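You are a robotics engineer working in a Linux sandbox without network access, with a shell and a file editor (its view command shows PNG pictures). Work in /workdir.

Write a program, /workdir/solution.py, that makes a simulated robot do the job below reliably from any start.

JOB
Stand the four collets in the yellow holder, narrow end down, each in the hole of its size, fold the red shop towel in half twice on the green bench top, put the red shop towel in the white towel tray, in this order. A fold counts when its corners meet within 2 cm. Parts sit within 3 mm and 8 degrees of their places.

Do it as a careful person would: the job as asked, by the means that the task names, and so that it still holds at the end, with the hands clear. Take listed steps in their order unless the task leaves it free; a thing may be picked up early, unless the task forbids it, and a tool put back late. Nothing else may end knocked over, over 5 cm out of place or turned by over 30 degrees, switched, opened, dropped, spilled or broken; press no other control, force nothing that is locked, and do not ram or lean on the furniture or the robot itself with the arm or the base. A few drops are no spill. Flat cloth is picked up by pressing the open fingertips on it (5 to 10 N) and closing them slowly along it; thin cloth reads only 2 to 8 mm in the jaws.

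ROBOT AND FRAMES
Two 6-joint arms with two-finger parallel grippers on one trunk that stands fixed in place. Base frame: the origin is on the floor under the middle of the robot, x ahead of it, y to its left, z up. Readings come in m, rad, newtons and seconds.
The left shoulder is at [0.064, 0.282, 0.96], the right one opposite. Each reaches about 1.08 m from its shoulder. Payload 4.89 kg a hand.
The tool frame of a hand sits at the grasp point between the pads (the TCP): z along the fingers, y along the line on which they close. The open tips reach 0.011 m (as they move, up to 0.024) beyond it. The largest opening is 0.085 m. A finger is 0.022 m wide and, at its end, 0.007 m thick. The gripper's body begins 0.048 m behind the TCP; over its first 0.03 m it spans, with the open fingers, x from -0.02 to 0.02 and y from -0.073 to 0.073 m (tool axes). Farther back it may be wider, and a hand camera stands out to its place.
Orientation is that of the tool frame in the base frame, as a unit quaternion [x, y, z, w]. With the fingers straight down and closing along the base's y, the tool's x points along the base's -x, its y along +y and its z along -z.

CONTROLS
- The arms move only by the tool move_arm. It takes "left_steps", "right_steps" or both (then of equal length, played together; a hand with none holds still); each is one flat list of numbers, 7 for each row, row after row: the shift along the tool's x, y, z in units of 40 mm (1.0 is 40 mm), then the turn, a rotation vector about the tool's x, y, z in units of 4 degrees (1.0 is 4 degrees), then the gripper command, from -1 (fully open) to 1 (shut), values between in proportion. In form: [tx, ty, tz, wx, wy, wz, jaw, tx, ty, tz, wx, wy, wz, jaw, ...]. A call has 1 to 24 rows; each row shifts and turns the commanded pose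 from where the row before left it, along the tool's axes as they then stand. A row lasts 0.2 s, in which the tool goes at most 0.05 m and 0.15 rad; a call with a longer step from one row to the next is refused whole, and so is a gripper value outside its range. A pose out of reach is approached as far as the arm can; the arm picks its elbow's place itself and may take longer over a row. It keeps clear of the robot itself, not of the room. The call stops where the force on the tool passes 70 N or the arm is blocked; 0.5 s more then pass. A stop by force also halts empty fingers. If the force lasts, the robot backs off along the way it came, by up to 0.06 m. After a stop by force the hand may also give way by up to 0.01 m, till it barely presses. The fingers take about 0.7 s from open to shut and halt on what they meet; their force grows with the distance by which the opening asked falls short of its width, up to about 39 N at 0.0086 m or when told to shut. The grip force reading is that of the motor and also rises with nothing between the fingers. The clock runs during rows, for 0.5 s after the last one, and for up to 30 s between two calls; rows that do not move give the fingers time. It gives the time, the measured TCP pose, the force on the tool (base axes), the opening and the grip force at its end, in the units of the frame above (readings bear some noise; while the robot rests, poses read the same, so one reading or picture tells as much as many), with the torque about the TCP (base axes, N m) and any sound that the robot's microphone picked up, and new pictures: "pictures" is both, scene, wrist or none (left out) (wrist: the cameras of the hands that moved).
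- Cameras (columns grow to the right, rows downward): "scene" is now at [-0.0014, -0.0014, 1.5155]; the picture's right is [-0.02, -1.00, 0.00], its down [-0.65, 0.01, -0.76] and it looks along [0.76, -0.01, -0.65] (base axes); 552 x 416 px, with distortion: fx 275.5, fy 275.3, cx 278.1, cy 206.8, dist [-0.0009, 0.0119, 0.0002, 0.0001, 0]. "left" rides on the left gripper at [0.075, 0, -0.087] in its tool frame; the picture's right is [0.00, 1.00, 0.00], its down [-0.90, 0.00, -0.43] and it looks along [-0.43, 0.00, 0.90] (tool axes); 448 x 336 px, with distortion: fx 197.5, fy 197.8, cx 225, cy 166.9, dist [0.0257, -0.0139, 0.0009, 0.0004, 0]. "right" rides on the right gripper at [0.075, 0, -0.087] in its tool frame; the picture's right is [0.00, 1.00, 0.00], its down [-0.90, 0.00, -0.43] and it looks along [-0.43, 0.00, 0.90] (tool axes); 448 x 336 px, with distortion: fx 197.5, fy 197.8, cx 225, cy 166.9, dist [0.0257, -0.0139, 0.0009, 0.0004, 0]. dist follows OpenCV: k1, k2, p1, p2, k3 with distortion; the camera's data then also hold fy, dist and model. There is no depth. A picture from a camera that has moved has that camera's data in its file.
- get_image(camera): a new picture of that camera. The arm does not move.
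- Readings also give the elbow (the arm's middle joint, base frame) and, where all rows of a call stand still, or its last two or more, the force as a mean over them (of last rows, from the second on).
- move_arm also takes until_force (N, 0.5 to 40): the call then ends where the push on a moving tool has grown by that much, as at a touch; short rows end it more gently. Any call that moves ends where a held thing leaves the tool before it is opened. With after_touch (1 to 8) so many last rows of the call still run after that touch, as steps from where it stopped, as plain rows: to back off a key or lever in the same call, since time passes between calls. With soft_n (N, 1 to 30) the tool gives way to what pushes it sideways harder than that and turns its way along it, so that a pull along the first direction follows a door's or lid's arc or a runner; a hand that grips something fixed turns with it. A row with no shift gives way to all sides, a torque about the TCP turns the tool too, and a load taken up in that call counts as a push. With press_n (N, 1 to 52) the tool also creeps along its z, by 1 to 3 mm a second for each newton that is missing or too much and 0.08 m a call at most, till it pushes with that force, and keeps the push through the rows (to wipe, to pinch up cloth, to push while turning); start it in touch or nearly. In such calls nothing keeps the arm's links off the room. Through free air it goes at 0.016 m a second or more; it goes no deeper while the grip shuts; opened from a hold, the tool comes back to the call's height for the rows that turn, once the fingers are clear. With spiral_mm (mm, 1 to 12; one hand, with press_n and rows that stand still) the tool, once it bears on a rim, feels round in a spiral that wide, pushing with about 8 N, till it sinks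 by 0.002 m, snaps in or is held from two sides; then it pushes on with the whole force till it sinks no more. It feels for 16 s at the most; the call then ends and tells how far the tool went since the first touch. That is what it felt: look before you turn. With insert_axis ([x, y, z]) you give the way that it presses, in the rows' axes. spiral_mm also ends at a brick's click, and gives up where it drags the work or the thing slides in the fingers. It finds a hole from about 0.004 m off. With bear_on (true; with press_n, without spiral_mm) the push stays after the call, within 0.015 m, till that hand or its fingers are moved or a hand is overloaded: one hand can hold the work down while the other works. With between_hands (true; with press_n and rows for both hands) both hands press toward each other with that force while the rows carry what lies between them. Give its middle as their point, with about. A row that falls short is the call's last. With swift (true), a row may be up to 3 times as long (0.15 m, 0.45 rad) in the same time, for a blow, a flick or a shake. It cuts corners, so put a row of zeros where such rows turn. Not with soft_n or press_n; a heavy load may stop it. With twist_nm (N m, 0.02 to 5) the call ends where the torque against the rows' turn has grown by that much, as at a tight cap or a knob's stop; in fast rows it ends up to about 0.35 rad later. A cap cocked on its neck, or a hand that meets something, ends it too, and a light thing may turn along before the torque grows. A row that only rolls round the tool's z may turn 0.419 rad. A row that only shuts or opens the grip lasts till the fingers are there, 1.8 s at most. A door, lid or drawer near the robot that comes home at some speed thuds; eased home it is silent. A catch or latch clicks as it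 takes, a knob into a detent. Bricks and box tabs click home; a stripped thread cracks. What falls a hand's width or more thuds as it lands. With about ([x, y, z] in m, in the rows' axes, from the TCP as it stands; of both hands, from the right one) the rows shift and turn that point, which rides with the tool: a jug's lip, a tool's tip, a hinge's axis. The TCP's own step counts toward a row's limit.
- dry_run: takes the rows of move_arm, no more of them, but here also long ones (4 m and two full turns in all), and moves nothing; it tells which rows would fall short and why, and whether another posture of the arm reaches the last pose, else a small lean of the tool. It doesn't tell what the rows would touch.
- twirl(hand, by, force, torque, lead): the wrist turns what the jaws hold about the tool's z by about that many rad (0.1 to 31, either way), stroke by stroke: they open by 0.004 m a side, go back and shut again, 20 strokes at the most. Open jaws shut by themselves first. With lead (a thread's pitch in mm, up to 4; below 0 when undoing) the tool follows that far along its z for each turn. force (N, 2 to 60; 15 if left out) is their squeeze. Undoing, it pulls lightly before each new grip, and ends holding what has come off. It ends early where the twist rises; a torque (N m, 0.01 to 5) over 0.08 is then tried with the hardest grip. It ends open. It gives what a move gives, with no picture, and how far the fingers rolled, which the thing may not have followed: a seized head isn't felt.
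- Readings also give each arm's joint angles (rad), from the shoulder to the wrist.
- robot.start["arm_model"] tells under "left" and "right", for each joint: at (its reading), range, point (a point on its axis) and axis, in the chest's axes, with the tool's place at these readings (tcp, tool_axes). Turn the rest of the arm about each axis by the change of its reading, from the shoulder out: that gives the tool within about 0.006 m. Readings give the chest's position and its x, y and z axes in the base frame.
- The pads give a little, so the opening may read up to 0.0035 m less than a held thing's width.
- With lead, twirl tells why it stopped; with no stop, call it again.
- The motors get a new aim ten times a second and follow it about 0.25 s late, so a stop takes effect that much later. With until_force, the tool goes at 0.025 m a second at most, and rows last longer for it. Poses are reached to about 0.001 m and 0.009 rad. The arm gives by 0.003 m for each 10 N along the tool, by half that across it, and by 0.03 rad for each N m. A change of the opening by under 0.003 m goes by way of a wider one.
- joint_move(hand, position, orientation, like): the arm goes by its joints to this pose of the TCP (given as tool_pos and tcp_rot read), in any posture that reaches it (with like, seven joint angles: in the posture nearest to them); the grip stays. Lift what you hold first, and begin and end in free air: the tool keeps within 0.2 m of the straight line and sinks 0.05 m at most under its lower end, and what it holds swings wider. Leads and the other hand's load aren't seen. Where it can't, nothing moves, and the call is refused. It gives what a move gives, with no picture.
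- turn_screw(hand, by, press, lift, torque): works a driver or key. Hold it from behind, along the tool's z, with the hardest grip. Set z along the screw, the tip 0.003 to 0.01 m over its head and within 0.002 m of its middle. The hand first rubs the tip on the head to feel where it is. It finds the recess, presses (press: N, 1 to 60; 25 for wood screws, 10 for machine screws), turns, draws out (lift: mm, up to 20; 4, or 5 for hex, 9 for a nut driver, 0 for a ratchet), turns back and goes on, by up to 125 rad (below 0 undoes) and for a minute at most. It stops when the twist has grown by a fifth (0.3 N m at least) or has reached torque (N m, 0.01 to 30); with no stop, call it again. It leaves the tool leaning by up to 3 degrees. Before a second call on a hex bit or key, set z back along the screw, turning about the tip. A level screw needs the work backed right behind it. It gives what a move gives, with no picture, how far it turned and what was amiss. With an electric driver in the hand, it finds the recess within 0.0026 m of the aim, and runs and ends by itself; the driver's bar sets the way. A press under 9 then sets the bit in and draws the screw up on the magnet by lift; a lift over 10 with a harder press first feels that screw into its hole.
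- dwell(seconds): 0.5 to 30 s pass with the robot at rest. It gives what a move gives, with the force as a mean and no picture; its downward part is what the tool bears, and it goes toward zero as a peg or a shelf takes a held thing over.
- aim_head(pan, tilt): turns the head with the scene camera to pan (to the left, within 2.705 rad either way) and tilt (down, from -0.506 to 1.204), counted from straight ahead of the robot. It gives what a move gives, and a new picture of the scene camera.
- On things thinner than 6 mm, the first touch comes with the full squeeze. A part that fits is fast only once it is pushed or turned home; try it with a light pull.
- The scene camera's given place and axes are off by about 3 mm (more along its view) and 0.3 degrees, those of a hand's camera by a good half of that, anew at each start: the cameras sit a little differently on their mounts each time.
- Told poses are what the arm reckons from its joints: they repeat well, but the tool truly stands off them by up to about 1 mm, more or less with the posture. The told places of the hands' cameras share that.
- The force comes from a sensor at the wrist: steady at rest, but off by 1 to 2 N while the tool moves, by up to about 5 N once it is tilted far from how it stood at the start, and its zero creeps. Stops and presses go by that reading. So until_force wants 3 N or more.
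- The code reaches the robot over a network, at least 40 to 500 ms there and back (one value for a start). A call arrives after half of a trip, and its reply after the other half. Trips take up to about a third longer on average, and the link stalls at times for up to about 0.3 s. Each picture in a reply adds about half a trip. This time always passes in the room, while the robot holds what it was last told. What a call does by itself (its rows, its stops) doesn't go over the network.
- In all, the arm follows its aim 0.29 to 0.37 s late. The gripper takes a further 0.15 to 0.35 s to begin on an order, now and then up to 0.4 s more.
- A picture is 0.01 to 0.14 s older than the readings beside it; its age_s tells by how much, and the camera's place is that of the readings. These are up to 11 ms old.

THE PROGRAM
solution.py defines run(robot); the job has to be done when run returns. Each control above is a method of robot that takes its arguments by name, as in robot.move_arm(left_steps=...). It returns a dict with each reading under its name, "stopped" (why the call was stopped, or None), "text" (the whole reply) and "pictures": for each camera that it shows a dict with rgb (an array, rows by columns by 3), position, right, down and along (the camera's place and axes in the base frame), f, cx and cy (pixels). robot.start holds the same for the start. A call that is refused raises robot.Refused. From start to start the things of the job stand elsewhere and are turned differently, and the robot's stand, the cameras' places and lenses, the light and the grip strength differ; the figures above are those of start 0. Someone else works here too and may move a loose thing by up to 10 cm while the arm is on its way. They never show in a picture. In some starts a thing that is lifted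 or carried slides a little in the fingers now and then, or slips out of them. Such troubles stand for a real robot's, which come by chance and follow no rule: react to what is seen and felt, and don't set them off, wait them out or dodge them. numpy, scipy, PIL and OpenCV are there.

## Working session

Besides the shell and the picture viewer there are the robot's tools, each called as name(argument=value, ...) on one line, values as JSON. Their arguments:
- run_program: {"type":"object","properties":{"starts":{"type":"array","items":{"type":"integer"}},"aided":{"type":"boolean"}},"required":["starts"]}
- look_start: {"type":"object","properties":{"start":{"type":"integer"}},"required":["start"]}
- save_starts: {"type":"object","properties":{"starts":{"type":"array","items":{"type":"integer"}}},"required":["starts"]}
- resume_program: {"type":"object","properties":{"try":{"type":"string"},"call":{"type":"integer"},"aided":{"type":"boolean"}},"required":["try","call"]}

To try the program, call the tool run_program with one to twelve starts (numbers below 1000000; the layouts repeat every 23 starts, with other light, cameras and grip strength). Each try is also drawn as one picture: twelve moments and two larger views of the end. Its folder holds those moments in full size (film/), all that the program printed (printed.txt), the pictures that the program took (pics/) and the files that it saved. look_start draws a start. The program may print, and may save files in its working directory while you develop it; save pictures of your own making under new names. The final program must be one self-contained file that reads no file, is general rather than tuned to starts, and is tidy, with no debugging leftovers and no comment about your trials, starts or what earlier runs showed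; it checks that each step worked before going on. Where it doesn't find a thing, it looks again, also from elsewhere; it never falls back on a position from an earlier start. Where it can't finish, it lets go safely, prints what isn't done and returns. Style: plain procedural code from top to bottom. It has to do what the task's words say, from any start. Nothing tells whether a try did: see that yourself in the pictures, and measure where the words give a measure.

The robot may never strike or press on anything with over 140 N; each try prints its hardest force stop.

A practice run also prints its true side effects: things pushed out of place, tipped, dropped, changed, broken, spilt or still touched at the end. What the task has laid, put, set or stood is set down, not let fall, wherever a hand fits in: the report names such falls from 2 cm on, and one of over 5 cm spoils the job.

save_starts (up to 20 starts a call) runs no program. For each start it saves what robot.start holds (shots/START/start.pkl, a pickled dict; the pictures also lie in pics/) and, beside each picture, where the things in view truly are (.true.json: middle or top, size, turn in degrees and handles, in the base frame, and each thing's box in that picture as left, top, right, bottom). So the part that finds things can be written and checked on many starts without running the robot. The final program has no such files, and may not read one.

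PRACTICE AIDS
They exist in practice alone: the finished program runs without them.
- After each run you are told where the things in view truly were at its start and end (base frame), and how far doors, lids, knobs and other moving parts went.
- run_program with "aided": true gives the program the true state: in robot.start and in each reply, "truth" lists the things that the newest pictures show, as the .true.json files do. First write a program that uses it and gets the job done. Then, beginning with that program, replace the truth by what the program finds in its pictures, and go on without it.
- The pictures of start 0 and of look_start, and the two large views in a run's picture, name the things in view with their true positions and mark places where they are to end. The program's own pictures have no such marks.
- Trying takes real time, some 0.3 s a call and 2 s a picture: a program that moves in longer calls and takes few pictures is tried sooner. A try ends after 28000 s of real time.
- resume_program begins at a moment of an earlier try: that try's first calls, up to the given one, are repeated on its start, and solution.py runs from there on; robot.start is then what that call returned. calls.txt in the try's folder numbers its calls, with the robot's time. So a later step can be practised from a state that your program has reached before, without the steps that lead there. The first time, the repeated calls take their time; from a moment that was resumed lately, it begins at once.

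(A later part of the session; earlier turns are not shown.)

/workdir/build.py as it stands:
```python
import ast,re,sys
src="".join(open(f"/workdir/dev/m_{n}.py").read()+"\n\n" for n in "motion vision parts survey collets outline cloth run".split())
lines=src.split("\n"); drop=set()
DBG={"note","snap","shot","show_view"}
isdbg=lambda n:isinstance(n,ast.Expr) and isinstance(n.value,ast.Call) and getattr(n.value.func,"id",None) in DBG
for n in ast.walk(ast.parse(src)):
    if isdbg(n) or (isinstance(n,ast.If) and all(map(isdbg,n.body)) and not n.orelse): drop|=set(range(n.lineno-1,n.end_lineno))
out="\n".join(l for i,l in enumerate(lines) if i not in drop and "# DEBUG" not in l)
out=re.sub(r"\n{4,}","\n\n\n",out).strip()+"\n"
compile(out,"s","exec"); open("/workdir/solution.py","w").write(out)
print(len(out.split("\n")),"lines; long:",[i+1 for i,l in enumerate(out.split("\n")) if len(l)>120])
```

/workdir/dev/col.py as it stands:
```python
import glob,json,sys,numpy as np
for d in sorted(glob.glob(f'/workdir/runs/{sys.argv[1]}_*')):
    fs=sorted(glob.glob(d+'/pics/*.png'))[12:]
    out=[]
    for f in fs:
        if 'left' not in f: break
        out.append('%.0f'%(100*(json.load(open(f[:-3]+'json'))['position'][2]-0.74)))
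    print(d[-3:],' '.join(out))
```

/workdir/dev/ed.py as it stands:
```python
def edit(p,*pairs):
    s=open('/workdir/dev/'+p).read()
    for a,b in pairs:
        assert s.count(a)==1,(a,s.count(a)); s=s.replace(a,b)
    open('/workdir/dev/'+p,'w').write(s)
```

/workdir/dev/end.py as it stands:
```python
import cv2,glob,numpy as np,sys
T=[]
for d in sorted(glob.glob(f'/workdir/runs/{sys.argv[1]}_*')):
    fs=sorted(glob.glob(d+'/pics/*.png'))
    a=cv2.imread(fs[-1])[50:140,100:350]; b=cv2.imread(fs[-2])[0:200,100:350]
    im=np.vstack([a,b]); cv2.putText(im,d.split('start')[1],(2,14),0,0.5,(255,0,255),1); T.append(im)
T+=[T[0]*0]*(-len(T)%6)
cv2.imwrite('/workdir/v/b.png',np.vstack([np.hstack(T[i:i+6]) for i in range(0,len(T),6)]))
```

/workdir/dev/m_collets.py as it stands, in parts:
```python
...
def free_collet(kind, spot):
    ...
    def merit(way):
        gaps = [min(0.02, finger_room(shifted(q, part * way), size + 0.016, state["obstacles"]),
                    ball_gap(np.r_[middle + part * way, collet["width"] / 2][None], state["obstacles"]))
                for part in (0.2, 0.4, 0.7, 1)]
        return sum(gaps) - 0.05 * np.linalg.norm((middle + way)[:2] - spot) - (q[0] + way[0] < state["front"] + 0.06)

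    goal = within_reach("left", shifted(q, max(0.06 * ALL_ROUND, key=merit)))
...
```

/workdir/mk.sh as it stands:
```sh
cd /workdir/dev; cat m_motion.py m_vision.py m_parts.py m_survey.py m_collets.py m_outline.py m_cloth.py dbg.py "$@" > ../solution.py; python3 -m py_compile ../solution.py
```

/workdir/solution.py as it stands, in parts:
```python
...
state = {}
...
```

```bash
cd /workdir/dev; python3 - <<'E'
from ed import edit
edit('m_collets.py',('''        return sum(gaps) - 0.05 * np.linalg.norm((middle + way)[:2] - spot) - (q[0] + way[0] < state["front"] + 0.06)
''','''        end = (middle + way)[:2]
        return sum(gaps) - 0.05 * np.linalg.norm(end - spot) - (end[0] < state["front"] + 0.045)
'''))
E
cd ..; python3 build.py; cp solution.py dev/final_081.py
```

```text
1678 lines; long: []
```

run_program(starts=[46012,46013,46014,46015,46016,46017,46018,46019,46020,46021,46022,46023])

```text
start 46012: the program ran to its end; ended at 559 s after 278 calls; force stops 0; side effects: none; picture: runs/081_start46012/film.png
truly, at the start (base frame, m): large collet middle [0.751, 0.486, 0.763], turned -48.0 degrees; medium collet middle [0.882, 0.31, 0.76], turned -160.0 degrees; small collet middle [0.829, 0.375, 0.757], turned -20.0 degrees; tiny collet middle [0.848, 0.181, 0.756], turned -123.0 degrees; red shop towel middle [0.869, 0.034, 0.758], its own corners [[0.85, -0.016, 0.741], [0.944, -0.085, 0.775], [0.957, 0.022, 0.741], [0.748, 0.162, 0.741]], 27% lying open; green bench top top [0.97, -0.05, 0.74], turned -90.0 degrees; white towel tray top [0.938, -0.407, 0.744], turned -108.0 degrees; white towel tray middle [0.938, -0.407, 0.755], turned -108.0 degrees
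truly, at the end (base frame, m): large collet middle [0.876, 0.249, 0.769], turned 0.0 degrees; medium collet middle [0.819, 0.249, 0.766], turned -135.0 degrees; small collet middle [0.769, 0.251, 0.763], turned -109.0 degrees; tiny collet middle [0.721, 0.25, 0.762], turned -63.0 degrees; red shop towel middle [0.93, -0.406, 0.748], its own corners [[0.816, -0.441, 0.747], [0.816, -0.45, 0.748], [0.816, -0.444, 0.749], [0.815, -0.445, 0.745]], 27% lying open; green bench top top [0.97, -0.05, 0.74], turned -90.0 degrees; white towel tray top [0.938, -0.407, 0.744], turned -108.0 degrees
Done: the collets stand in the holder and the folded towel lies in the tray.

start 46013: the program ran to its end; ended at 1056 s after 435 calls; force stops 0; side effects: none; picture: runs/081_start46013/film.png
truly, at the start (base frame, m): large collet middle [0.932, 0.243, 0.763], turned -145.0 degrees; medium collet middle [0.801, 0.274, 0.76], turned -90.0 degrees; small collet middle [0.796, 0.355, 0.757], turned -126.0 degrees; tiny collet middle [0.711, 0.323, 0.756], turned 5.0 degrees; red shop towel middle [0.952, -0.097, 0.758], its own corners [[0.932, -0.147, 0.741], [1.036, -0.187, 0.776], [1.064, -0.088, 0.741], [0.845, 0.009, 0.741]], 31% lying open; green bench top top [0.97, -0.1, 0.74], turned -90.0 degrees; white towel tray top [0.819, -0.473, 0.744], turned -117.0 degrees; white towel tray middle [0.819, -0.473, 0.755], turned -117.0 degrees
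truly, at the end (base frame, m): large collet middle [0.875, 0.199, 0.769], turned -100.0 degrees; medium collet middle [0.819, 0.2, 0.766], turned 30.0 degrees; small collet middle [0.768, 0.2, 0.763], turned -64.0 degrees; tiny collet middle [0.721, 0.2, 0.762], turned 5.0 degrees; red shop towel middle [0.814, -0.473, 0.748], its own corners [[0.694, -0.486, 0.751], [0.69, -0.492, 0.745], [0.695, -0.488, 0.747], [0.7, -0.495, 0.749]], 27% lying open; green bench top top [0.97, -0.1, 0.74], turned -90.0 degrees; white towel tray top [0.819, -0.473, 0.744], turned -117.0 degrees; white towel tray middle [0.819, -0.473, 0.755], turned -117.0 degrees
Done: the collets stand in the holder and the folded towel lies in the tray.

start 46014: the program ran to its end; ended at 551 s after 275 calls; force stops 0; side effects: none; picture: runs/081_start46014/film.png
truly, at the start (base frame, m): large collet middle [0.679, 0.345, 0.763], turned -150.0 degrees; medium collet middle [0.937, 0.264, 0.76], turned 172.0 degrees; small collet middle [0.834, 0.304, 0.757], turned -104.0 degrees; tiny collet middle [0.715, 0.287, 0.756], turned 104.0 degrees; red shop towel middle [0.888, -0.071, 0.759], its own corners [[0.896, -0.115, 0.741], [1.009, -0.1, 0.777], [0.927, -0.092, 0.772], [0.777, 0.02, 0.741]], 23% lying open; green bench top top [0.97, -0.1, 0.74], turned -90.0 degrees; white towel tray top [0.881, -0.411, 0.744], turned -80.0 degrees
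truly, at the end (base frame, m): large collet middle [0.875, 0.2, 0.769], turned -105.0 degrees; medium collet middle [0.819, 0.199, 0.766], turned -128.0 degrees; small collet middle [0.768, 0.201, 0.763], turned 165.0 degrees; tiny collet middle [0.721, 0.199, 0.762], turned 106.0 degrees; red shop towel middle [0.873, -0.414, 0.748], its own corners [[0.792, -0.501, 0.747], [0.796, -0.506, 0.749], [0.792, -0.5, 0.75], [0.794, -0.504, 0.745]], 27% lying open; green bench top top [0.97, -0.1, 0.74], turned -90.0 degrees; white towel tray top [0.881, -0.411, 0.744], turned -80.0 degrees
Done: the collets stand in the holder and the folded towel lies in the tray.

start 46015: the program ran to its end; ended at 732 s after 333 calls; force stops 0; side effects: none; picture: runs/081_start46015/film.png
truly, at the start (base frame, m): large collet middle [0.915, 0.49, 0.763], turned -46.0 degrees; medium collet middle [0.909, 0.383, 0.76], turned -51.0 degrees; small collet middle [0.717, 0.488, 0.757], turned 31.0 degrees; tiny collet middle [0.848, 0.375, 0.756], turned -143.0 degrees; red shop towel middle [0.906, 0.045, 0.759], its own corners [[0.88, -0.001, 0.741], [0.973, -0.064, 0.776], [0.894, -0.008, 0.783], [0.828, 0.183, 0.741]], 24% lying open; green bench top top [0.97, 0.0, 0.74], turned -90.0 degrees; white towel tray top [0.817, -0.247, 0.744], turned -100.0 degrees; white towel tray middle [0.817, -0.247, 0.755], turned -100.0 degrees
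truly, at the end (base frame, m): large collet middle [0.875, 0.299, 0.769], turned -91.0 degrees; medium collet middle [0.819, 0.3, 0.766], turned 10.0 degrees; small collet middle [0.767, 0.299, 0.763], turned -60.0 degrees; tiny collet middle [0.721, 0.3, 0.762], turned -83.0 degrees; red shop towel middle [0.811, -0.25, 0.748], its own corners [[0.703, -0.305, 0.747], [0.703, -0.301, 0.749], [0.704, -0.297, 0.752], [0.703, -0.306, 0.745]], 26% lying open; green bench top top [0.97, 0.0, 0.74], turned -90.0 degrees; white towel tray top [0.817, -0.247, 0.744], turned -100.0 degrees
Done: the collets stand in the holder and the folded towel lies in the tray.

start 46016: the program ran to its end; ended at 594 s after 284 calls; force stops 0; side effects: none; picture: runs/081_start46016/film.png
truly, at the start (base frame, m): large collet middle [0.874, 0.371, 0.763], turned 82.0 degrees; medium collet middle [0.708, 0.319, 0.76], turned 106.0 degrees; small collet middle [0.753, 0.432, 0.757], turned 132.0 degrees; tiny collet middle [0.846, 0.155, 0.756], turned -38.0 degrees; red shop towel middle [0.901, -0.074, 0.758], its own corners [[0.9, -0.118, 0.741], [1.02, -0.142, 0.775], [0.942, -0.122, 0.782], [0.754, 0.026, 0.741]], 26% lying open; green bench top top [0.97, -0.1, 0.74], turned -90.0 degrees; white towel tray top [0.89, -0.356, 0.744], turned -87.0 degrees
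truly, at the end (base frame, m): large collet middle [0.875, 0.2, 0.769], turned 82.0 degrees; medium collet middle [0.82, 0.201, 0.766], turned 46.0 degrees; small collet middle [0.768, 0.201, 0.763], turned 42.0 degrees; tiny collet middle [0.722, 0.199, 0.762], turned 111.0 degrees; red shop towel middle [0.884, -0.361, 0.748], its own corners [[0.798, -0.437, 0.747], [0.798, -0.438, 0.748], [0.785, -0.434, 0.746], [0.79, -0.443, 0.745]], 27% lying open; green bench top top [0.97, -0.1, 0.74], turned -90.0 degrees; white towel tray top [0.89, -0.356, 0.744], turned -87.0 degrees
Done: the collets stand in the holder and the folded towel lies in the tray.

start 46017: the program ran to its end; ended at 691 s after 339 calls; force stops 0; side effects: none; picture: runs/081_start46017/film.png
truly, at the start (base frame, m): large collet middle [0.753, 0.214, 0.763], turned 171.0 degrees; medium collet middle [0.768, 0.426, 0.76], turned 85.0 degrees; small collet middle [0.858, 0.199, 0.757], turned 27.0 degrees; tiny collet middle [0.953, 0.193, 0.756], turned -96.0 degrees; red shop towel middle [0.836, -0.11, 0.758], its own corners [[0.812, -0.151, 0.741], [0.906, -0.213, 0.776], [0.931, -0.112, 0.741], [0.747, 0.008, 0.741]], 30% lying open; green bench top top [0.97, -0.15, 0.74], turned -90.0 degrees; white towel tray top [0.771, -0.506, 0.744], turned -90.0 degrees
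truly, at the end (base frame, m): large collet middle [0.876, 0.151, 0.769], turned -131.0 degrees; medium collet middle [0.819, 0.151, 0.766], turned 145.0 degrees; small collet middle [0.768, 0.15, 0.763], turned -15.0 degrees; tiny collet middle [0.722, 0.15, 0.762], turned -96.0 degrees; red shop towel middle [0.766, -0.509, 0.748], its own corners [[0.673, -0.584, 0.747], [0.672, -0.58, 0.749], [0.666, -0.576, 0.75], [0.667, -0.587, 0.745]], 26% lying open; green bench top top [0.97, -0.15, 0.74], turned -90.0 degrees; white towel tray top [0.771, -0.506, 0.744], turned -90.0 degrees; white towel tray middle [0.771, -0.506, 0.755], turned -90.0 degrees
Done: the collets stand in the holder and the folded towel lies in the tray.

start 46018: the program ran to its end; ended at 501 s after 252 calls; force stops 0; side effects: none; picture: runs/081_start46018/film.png
truly, at the start (base frame, m): large collet middle [0.757, 0.229, 0.763], turned 123.0 degrees; medium collet middle [0.926, 0.413, 0.76], turned 175.0 degrees; small collet middle [0.778, 0.498, 0.757], turned -77.0 degrees; tiny collet middle [0.732, 0.347, 0.756], turned 135.0 degrees; red shop towel middle [0.915, -0.02, 0.757], its own corners [[0.912, -0.066, 0.741], [1.027, -0.073, 0.777], [1.039, 0.062, 0.741], [0.775, 0.072, 0.741]], 34% lying open; green bench top top [0.97, 0.0, 0.74], turned -90.0 degrees; white towel tray top [0.817, -0.337, 0.744], turned -115.0 degrees; white towel tray middle [0.817, -0.337, 0.755], turned -115.0 degrees
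truly, at the end (base frame, m): large collet middle [0.876, 0.301, 0.769], turned 138.0 degrees; medium collet middle [0.82, 0.301, 0.766], turned 115.0 degrees; small collet middle [0.768, 0.301, 0.763], turned -166.0 degrees; tiny collet middle [0.721, 0.3, 0.762], turned 105.0 degrees; red shop towel middle [0.816, -0.328, 0.747], its own corners [[0.756, -0.227, 0.751], [0.758, -0.218, 0.745], [0.757, -0.222, 0.747], [0.764, -0.223, 0.749]], 27% lying open; green bench top top [0.97, 0.0, 0.74], turned -90.0 degrees; white towel tray top [0.817, -0.337, 0.744], turned -115.0 degrees
Done: the collets stand in the holder and the folded towel lies in the tray.

start 46019: the program ran to its end; ended at 579 s after 276 calls; force stops 0; side effects: none; picture: runs/081_start46019/film.png
truly, at the start (base frame, m): large collet middle [0.978, 0.42, 0.763], turned -88.0 degrees; medium collet middle [0.668, 0.466, 0.76], turned -99.0 degrees; small collet middle [0.754, 0.388, 0.757], turned -158.0 degrees; tiny collet middle [0.965, 0.369, 0.756], turned 79.0 degrees; red shop towel middle [0.897, -0.038, 0.757], its own corners [[0.889, -0.089, 0.741], [1.0, -0.121, 0.776], [0.992, -0.047, 0.741], [0.811, 0.114, 0.741]], 29% lying open; white towel tray top [0.929, -0.308, 0.744], turned -95.0 degrees
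truly, at the end (base frame, m): large collet middle [0.876, 0.299, 0.769], turned -43.0 degrees; medium collet middle [0.82, 0.299, 0.766], turned -38.0 degrees; small collet middle [0.769, 0.3, 0.763], turned 111.0 degrees; tiny collet middle [0.722, 0.3, 0.762], turned 34.0 degrees; red shop towel middle [0.926, -0.312, 0.747], its own corners [[0.82, -0.37, 0.747], [0.823, -0.374, 0.747], [0.82, -0.367, 0.749], [0.819, -0.375, 0.745]], 26% lying open; green bench top top [0.97, 0.0, 0.74], turned -90.0 degrees; white towel tray top [0.929, -0.308, 0.744], turned -95.0 degrees
Done: the collets stand in the holder and the folded towel lies in the tray.

start 46020: the program ran to its end; ended at 764 s after 365 calls; force stops 0; side effects: none; picture: runs/081_start46020/film.png
truly, at the start (base frame, m): large collet middle [0.794, 0.436, 0.763], turned 134.0 degrees; medium collet middle [0.756, 0.316, 0.76], turned 79.0 degrees; small collet middle [0.894, 0.323, 0.757], turned -140.0 degrees; tiny collet middle [0.693, 0.493, 0.756], turned -129.0 degrees; red shop towel middle [0.88, 0.026, 0.756], its own corners [[0.865, -0.017, 0.741], [0.968, -0.067, 0.776], [0.996, 0.022, 0.741], [0.806, 0.141, 0.741]], 31% lying open; green bench top top [0.97, -0.05, 0.74], turned -90.0 degrees; white towel tray top [0.909, -0.337, 0.744], turned -113.0 degrees
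truly, at the end (base frame, m): large collet middle [0.875, 0.25, 0.769], turned 165.0 degrees; medium collet middle [0.82, 0.25, 0.766], turned -147.0 degrees; small collet middle [0.769, 0.249, 0.763], turned 48.0 degrees; tiny collet middle [0.721, 0.25, 0.762], turned -129.0 degrees; red shop towel middle [0.901, -0.337, 0.747], its own corners [[0.783, -0.365, 0.746], [0.783, -0.369, 0.748], [0.784, -0.361, 0.753], [0.784, -0.366, 0.745]], 27% lying open; green bench top top [0.97, -0.05, 0.74], turned -90.0 degrees; white towel tray top [0.909, -0.337, 0.744], turned -113.0 degrees
Done: the collets stand in the holder and the folded towel lies in the tray.

start 46021: the program ran to its end; ended at 652 s after 326 calls; force stops 0; side effects: none; picture: runs/081_start46021/film.png
truly, at the start (base frame, m): large collet middle [0.811, 0.421, 0.763], turned 17.0 degrees; medium collet middle [0.709, 0.192, 0.76], turned 67.0 degrees; small collet middle [0.751, 0.352, 0.757], turned -70.0 degrees; tiny collet middle [0.842, 0.325, 0.756], turned -92.0 degrees; red shop towel middle [0.855, -0.075, 0.76], its own corners [[0.864, -0.117, 0.741], [0.985, -0.098, 0.774], [0.937, -0.051, 0.741], [0.7, 0.0, 0.741]], 25% lying open; green bench top top [0.97, -0.05, 0.74], turned -90.0 degrees; white towel tray top [0.918, -0.422, 0.744], turned -68.0 degrees
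truly, at the end (base frame, m): large collet middle [0.875, 0.251, 0.769], turned 17.0 degrees; medium collet middle [0.821, 0.25, 0.766], turned -143.0 degrees; small collet middle [0.768, 0.251, 0.763], turned -137.0 degrees; tiny collet middle [0.722, 0.251, 0.762], turned -135.0 degrees; red shop towel middle [0.915, -0.427, 0.747], its own corners [[0.854, -0.531, 0.747], [0.858, -0.533, 0.749], [0.85, -0.529, 0.75], [0.856, -0.533, 0.745]], 27% lying open; green bench top top [0.97, -0.05, 0.74], turned -90.0 degrees; white towel tray top [0.918, -0.422, 0.744], turned -68.0 degrees
Done: the collets stand in the holder and the folded towel lies in the tray.

start 46022: the program ran to its end; ended at 709 s after 329 calls; force stops 0; side effects: none; picture: runs/081_start46022/film.png
truly, at the start (base frame, m): large collet middle [0.685, 0.308, 0.763], turned -104.0 degrees; medium collet middle [0.917, 0.392, 0.76], turned 59.0 degrees; small collet middle [0.947, 0.224, 0.757], turned 111.0 degrees; tiny collet middle [0.797, 0.383, 0.756], turned 39.0 degrees; red shop towel middle [0.818, -0.013, 0.757], its own corners [[0.808, -0.067, 0.741], [0.925, -0.065, 0.775], [0.918, 0.037, 0.741], [0.679, 0.053, 0.741]], 31% lying open; green bench top top [0.97, -0.05, 0.74], turned -90.0 degrees; white towel tray top [0.912, -0.377, 0.744], turned -98.0 degrees
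truly, at the end (base frame, m): large collet middle [0.875, 0.25, 0.769], turned -28.0 degrees; medium collet middle [0.82, 0.249, 0.766], turned 120.0 degrees; small collet middle [0.768, 0.249, 0.763], turned 6.0 degrees; tiny collet middle [0.721, 0.249, 0.762], turned -15.0 degrees; red shop towel middle [0.906, -0.383, 0.748], its own corners [[0.795, -0.433, 0.747], [0.801, -0.438, 0.749], [0.796, -0.431, 0.75], [0.793, -0.439, 0.745]], 27% lying open; green bench top top [0.97, -0.05, 0.74], turned -90.0 degrees; white towel tray top [0.912, -0.377, 0.744], turned -98.0 degrees
Done: the collets stand in the holder and the folded towel lies in the tray.

start 46023: the program ran to its end; ended at 700 s after 309 calls; force stops 0; side effects: none; picture: runs/081_start46023/film.png
truly, at the start (base frame, m): large collet middle [0.672, 0.079, 0.763], turned 126.0 degrees; medium collet middle [0.766, 0.313, 0.76], turned 34.0 degrees; small collet middle [0.831, 0.218, 0.757], turned -157.0 degrees; tiny collet middle [0.978, 0.296, 0.756], turned 134.0 degrees; red shop towel middle [0.849, -0.184, 0.755], its own corners [[0.825, -0.226, 0.741], [0.932, -0.284, 0.773], [0.964, -0.197, 0.741], [0.773, -0.032, 0.741]], 32% lying open; green bench top top [0.97, -0.15, 0.74], turned -90.0 degrees; white towel tray top [0.87, -0.479, 0.744], turned -59.0 degrees
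truly, at the end (base frame, m): large collet middle [0.875, 0.15, 0.769], turned 82.0 degrees; medium collet middle [0.819, 0.149, 0.766], turned -26.0 degrees; small collet middle [0.768, 0.15, 0.763], turned 140.0 degrees; tiny collet middle [0.722, 0.15, 0.762], turned 134.0 degrees; red shop towel middle [0.856, -0.467, 0.748], its own corners [[0.812, -0.579, 0.746], [0.815, -0.582, 0.748], [0.809, -0.579, 0.75], [0.816, -0.581, 0.745]], 27% lying open; green bench top top [0.97, -0.15, 0.74], turned -90.0 degrees; white towel tray top [0.87, -0.479, 0.744], turned -59.0 degrees
Done: the collets stand in the holder and the folded towel lies in the tray.
```

```bash
cd /workdir; python3 dev/col.py 081 | cut -c1-220; python3 dev/retry.py 081; python3 dev/end.py 081; cat dev/retry.py
```

```text
012 31 31 20 16 20 20 16 20 20 16 21 21 16 21 23 40
013 31 20 16 20 20 16 31 20 16 20 20 16 20 21 16 21 23 40
014 31 20 16 20 20 16 20 20 16 20 21 16 21 23 40
015 31 20 16 31 20 16 20 20 16 20 20 16 20 21 17 21 23 40
016 31 31 23 19 23 20 16 20 20 16 21 21 17 21 23 40
017 31 31 20 15 20 16 12 31 21 21 21 31 21 21 21 31 20 16 20 20 16 20 21 16 31 21 17 21 23 40
018 31 23 19 23 20 16 20 20 16 20 21 16 21 23 40
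019 31 20 15 20 20 16 20 20 16 20 20 16 20 23 40
020 31 20 16 20 20 16 31 21 21 21 31 20 16 20 20 16 21 21 16 31 21 21 21 31 21 17 31 21 16 21 23 40
021 31 20 16 31 21 21 21 31 21 21 21 31 20 16 20 20 16 31 20 16 21 20 16 21 21 17 21 23 40
022 31 31 20 16 31 21 21 21 31 21 21 21 31 20 16 20 20 15 31 31 17 13 17 20 16 20 21 16 21 23 40
023 31 31 20 15 20 20 16 31 21 21 21 31 20 16 20 20 16 20 21 16 21 23 40
013 calls ['47', '107.5'] ['52', '118.1']
015 calls ['34', '73.4'] ['39', '82.4']
017 calls ['49', '98.0'] ['58', '112.9']
017 calls ['64', '124.5'] ['74', '151.3']
017 calls ['80', '162.8'] ['94', '199.8']
017 calls ['124', '256.5'] ['133', '271.0']
020 calls ['46', '93.7'] ['55', '111.5']
020 calls ['61', '123.4'] ['75', '162.1']
020 calls ['105', '219.8'] ['114', '236.8']
020 calls ['120', '248.7'] ['132', '280.7']
020 calls ['136', '287.0'] ['145', '303.2']
021 calls ['33', '67.9'] ['42', '84.2']
021 calls ['48', '95.6'] ['58', '122.2']
021 calls ['64', '133.5'] ['77', '168.6']
021 calls ['94', '197.3'] ['103', '212.6']
022 calls ['36', '76.4'] ['45', '93.6']
022 calls ['51', '106.1'] ['63', '135.9']
022 calls ['69', '148.3'] ['82', '182.4']
022 calls ['99', '213.0'] ['104', '221.9']
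023 calls ['49', '107.0'] ['58', '124.0']
023 calls ['64', '137.2'] ['76', '172.2']
import glob,json,sys,numpy as np,cv2
rows=[];H=[]
for d in sorted(glob.glob(f'/workdir/runs/{sys.argv[1]}_*')):
    fs=[f for f in sorted(glob.glob(d+'/pics/*.png')) if '/000_' not in f]
    calls=[l.split() for l in open(d+'/calls.txt') if 'get_image' in l or 'aim_head' in l]
    z=[json.load(open(f[:-3]+'json'))['position'][2]-0.74 for f in fs]
    im=cv2.imread(fs[-1])[105:185,100:350].copy(); cv2.putText(im,d.split('start')[1],(2,12),0,0.45,(255,0,255),1); H.append(im)
    for i in range(9,len(fs)-1):
        if 'left' not in fs[i]: break
        if z[i]<0.215 and z[i+1]>0.26:
            print(d[-3:],'calls',calls[i][:2],calls[i+1][:2])
            r=np.hstack([cv2.resize(cv2.imread(f),(300,225),interpolation=cv2.INTER_AREA) for f in fs[i-1:i+4]])
            cv2.putText(r,d.split('start')[1],(2,14),0,0.5,(255,0,255),1); rows.append(r)
H+=[H[0]*0]*(-len(H)%6)
cv2.imwrite('/workdir/v/a.png',np.vstack([np.hstack(H[i:i+6]) for i in range(0,len(H),6)]+rows[:4]))
```

View /workdir/v/b.png

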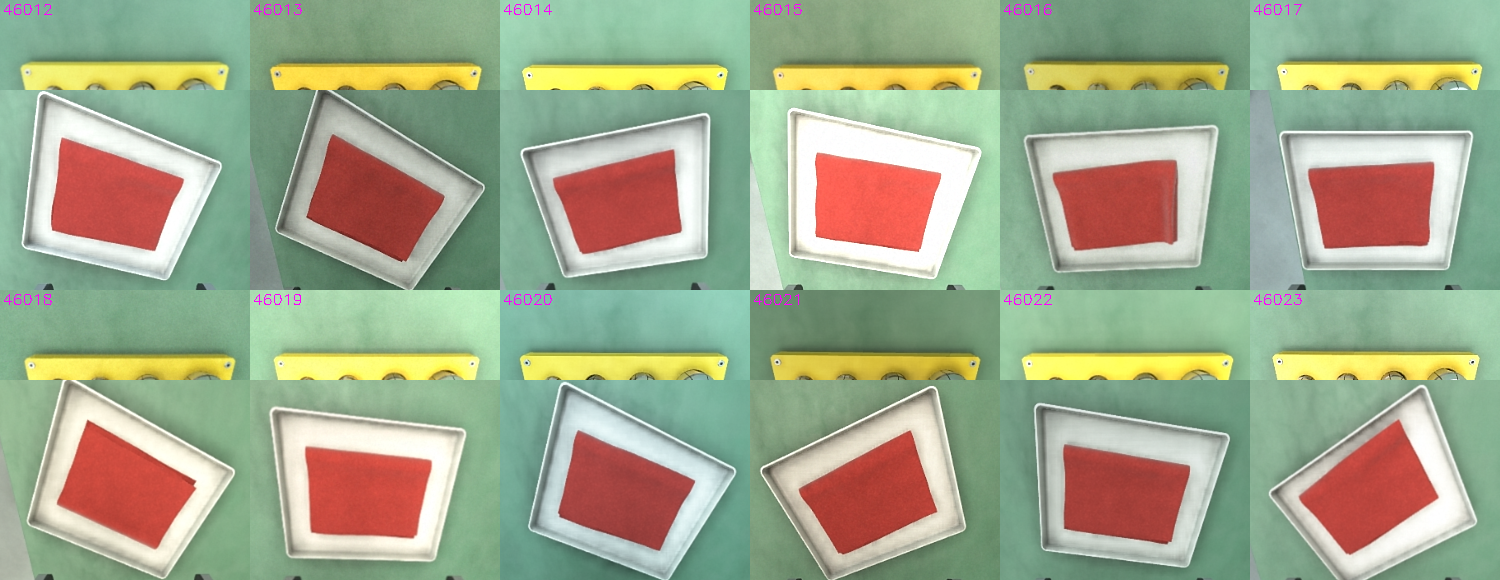

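View /workdir/v/a.png

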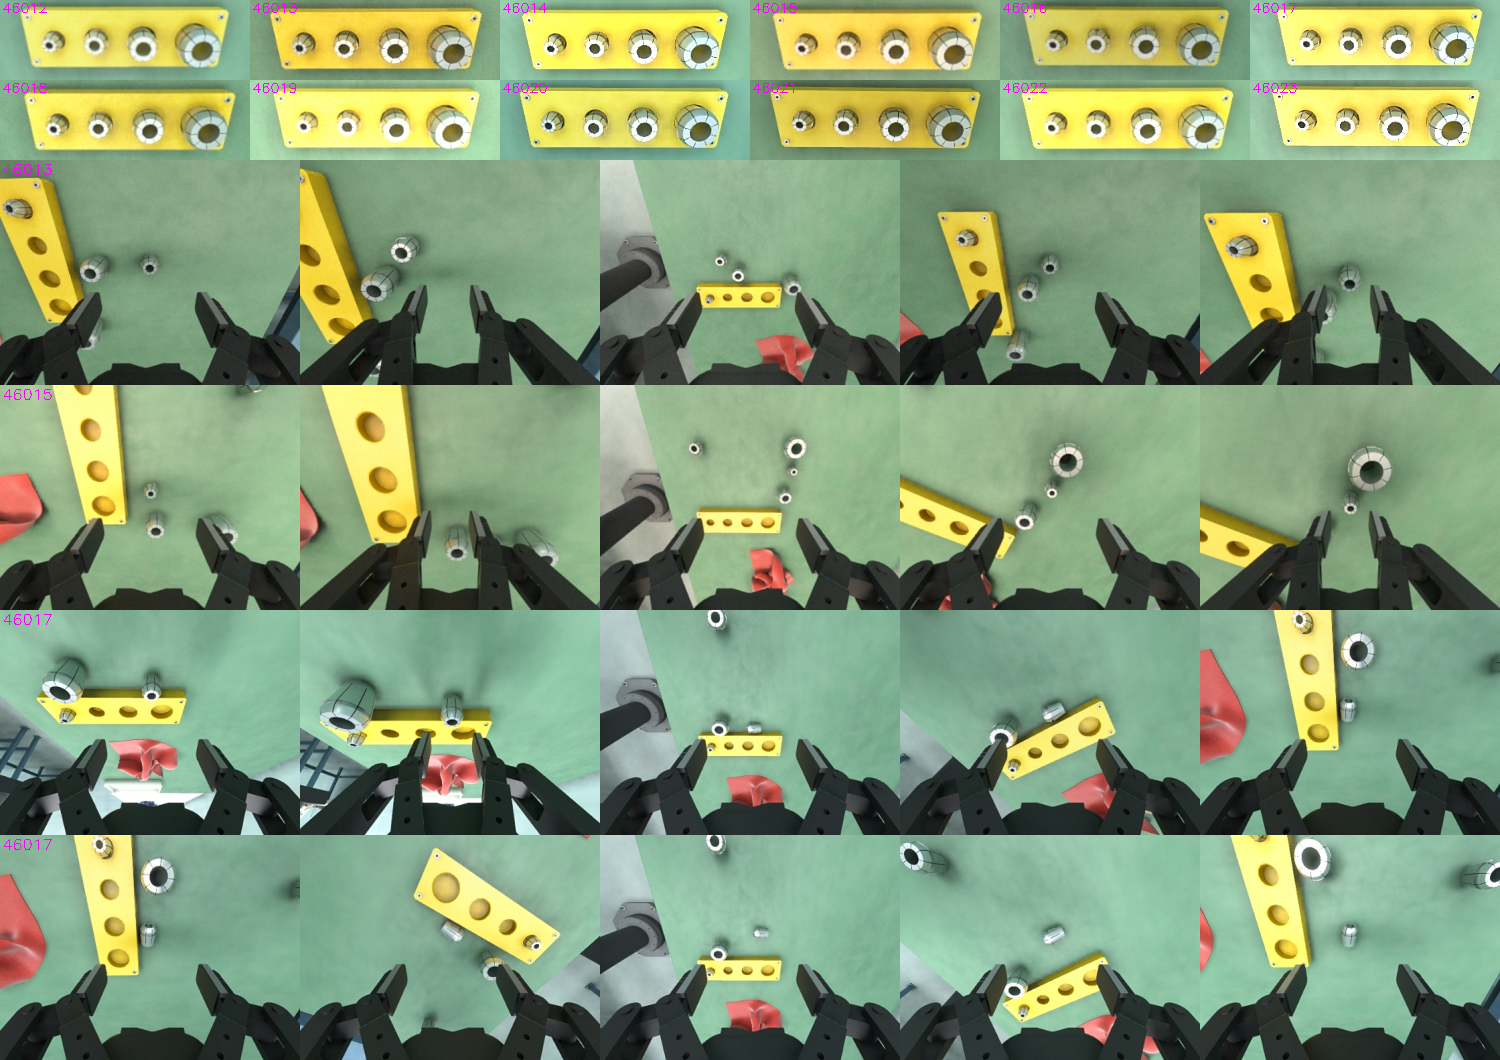

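```bash
cd /workdir && cmp solution.py dev/final_081.py && echo same && wc -l solution.py && grep -n -i -E "truth|debug|dbg|open\(|imwrite|pickle|start [0-9]|trial|earlier run" solution.py | head
```

```text
same
1677 solution.py
```

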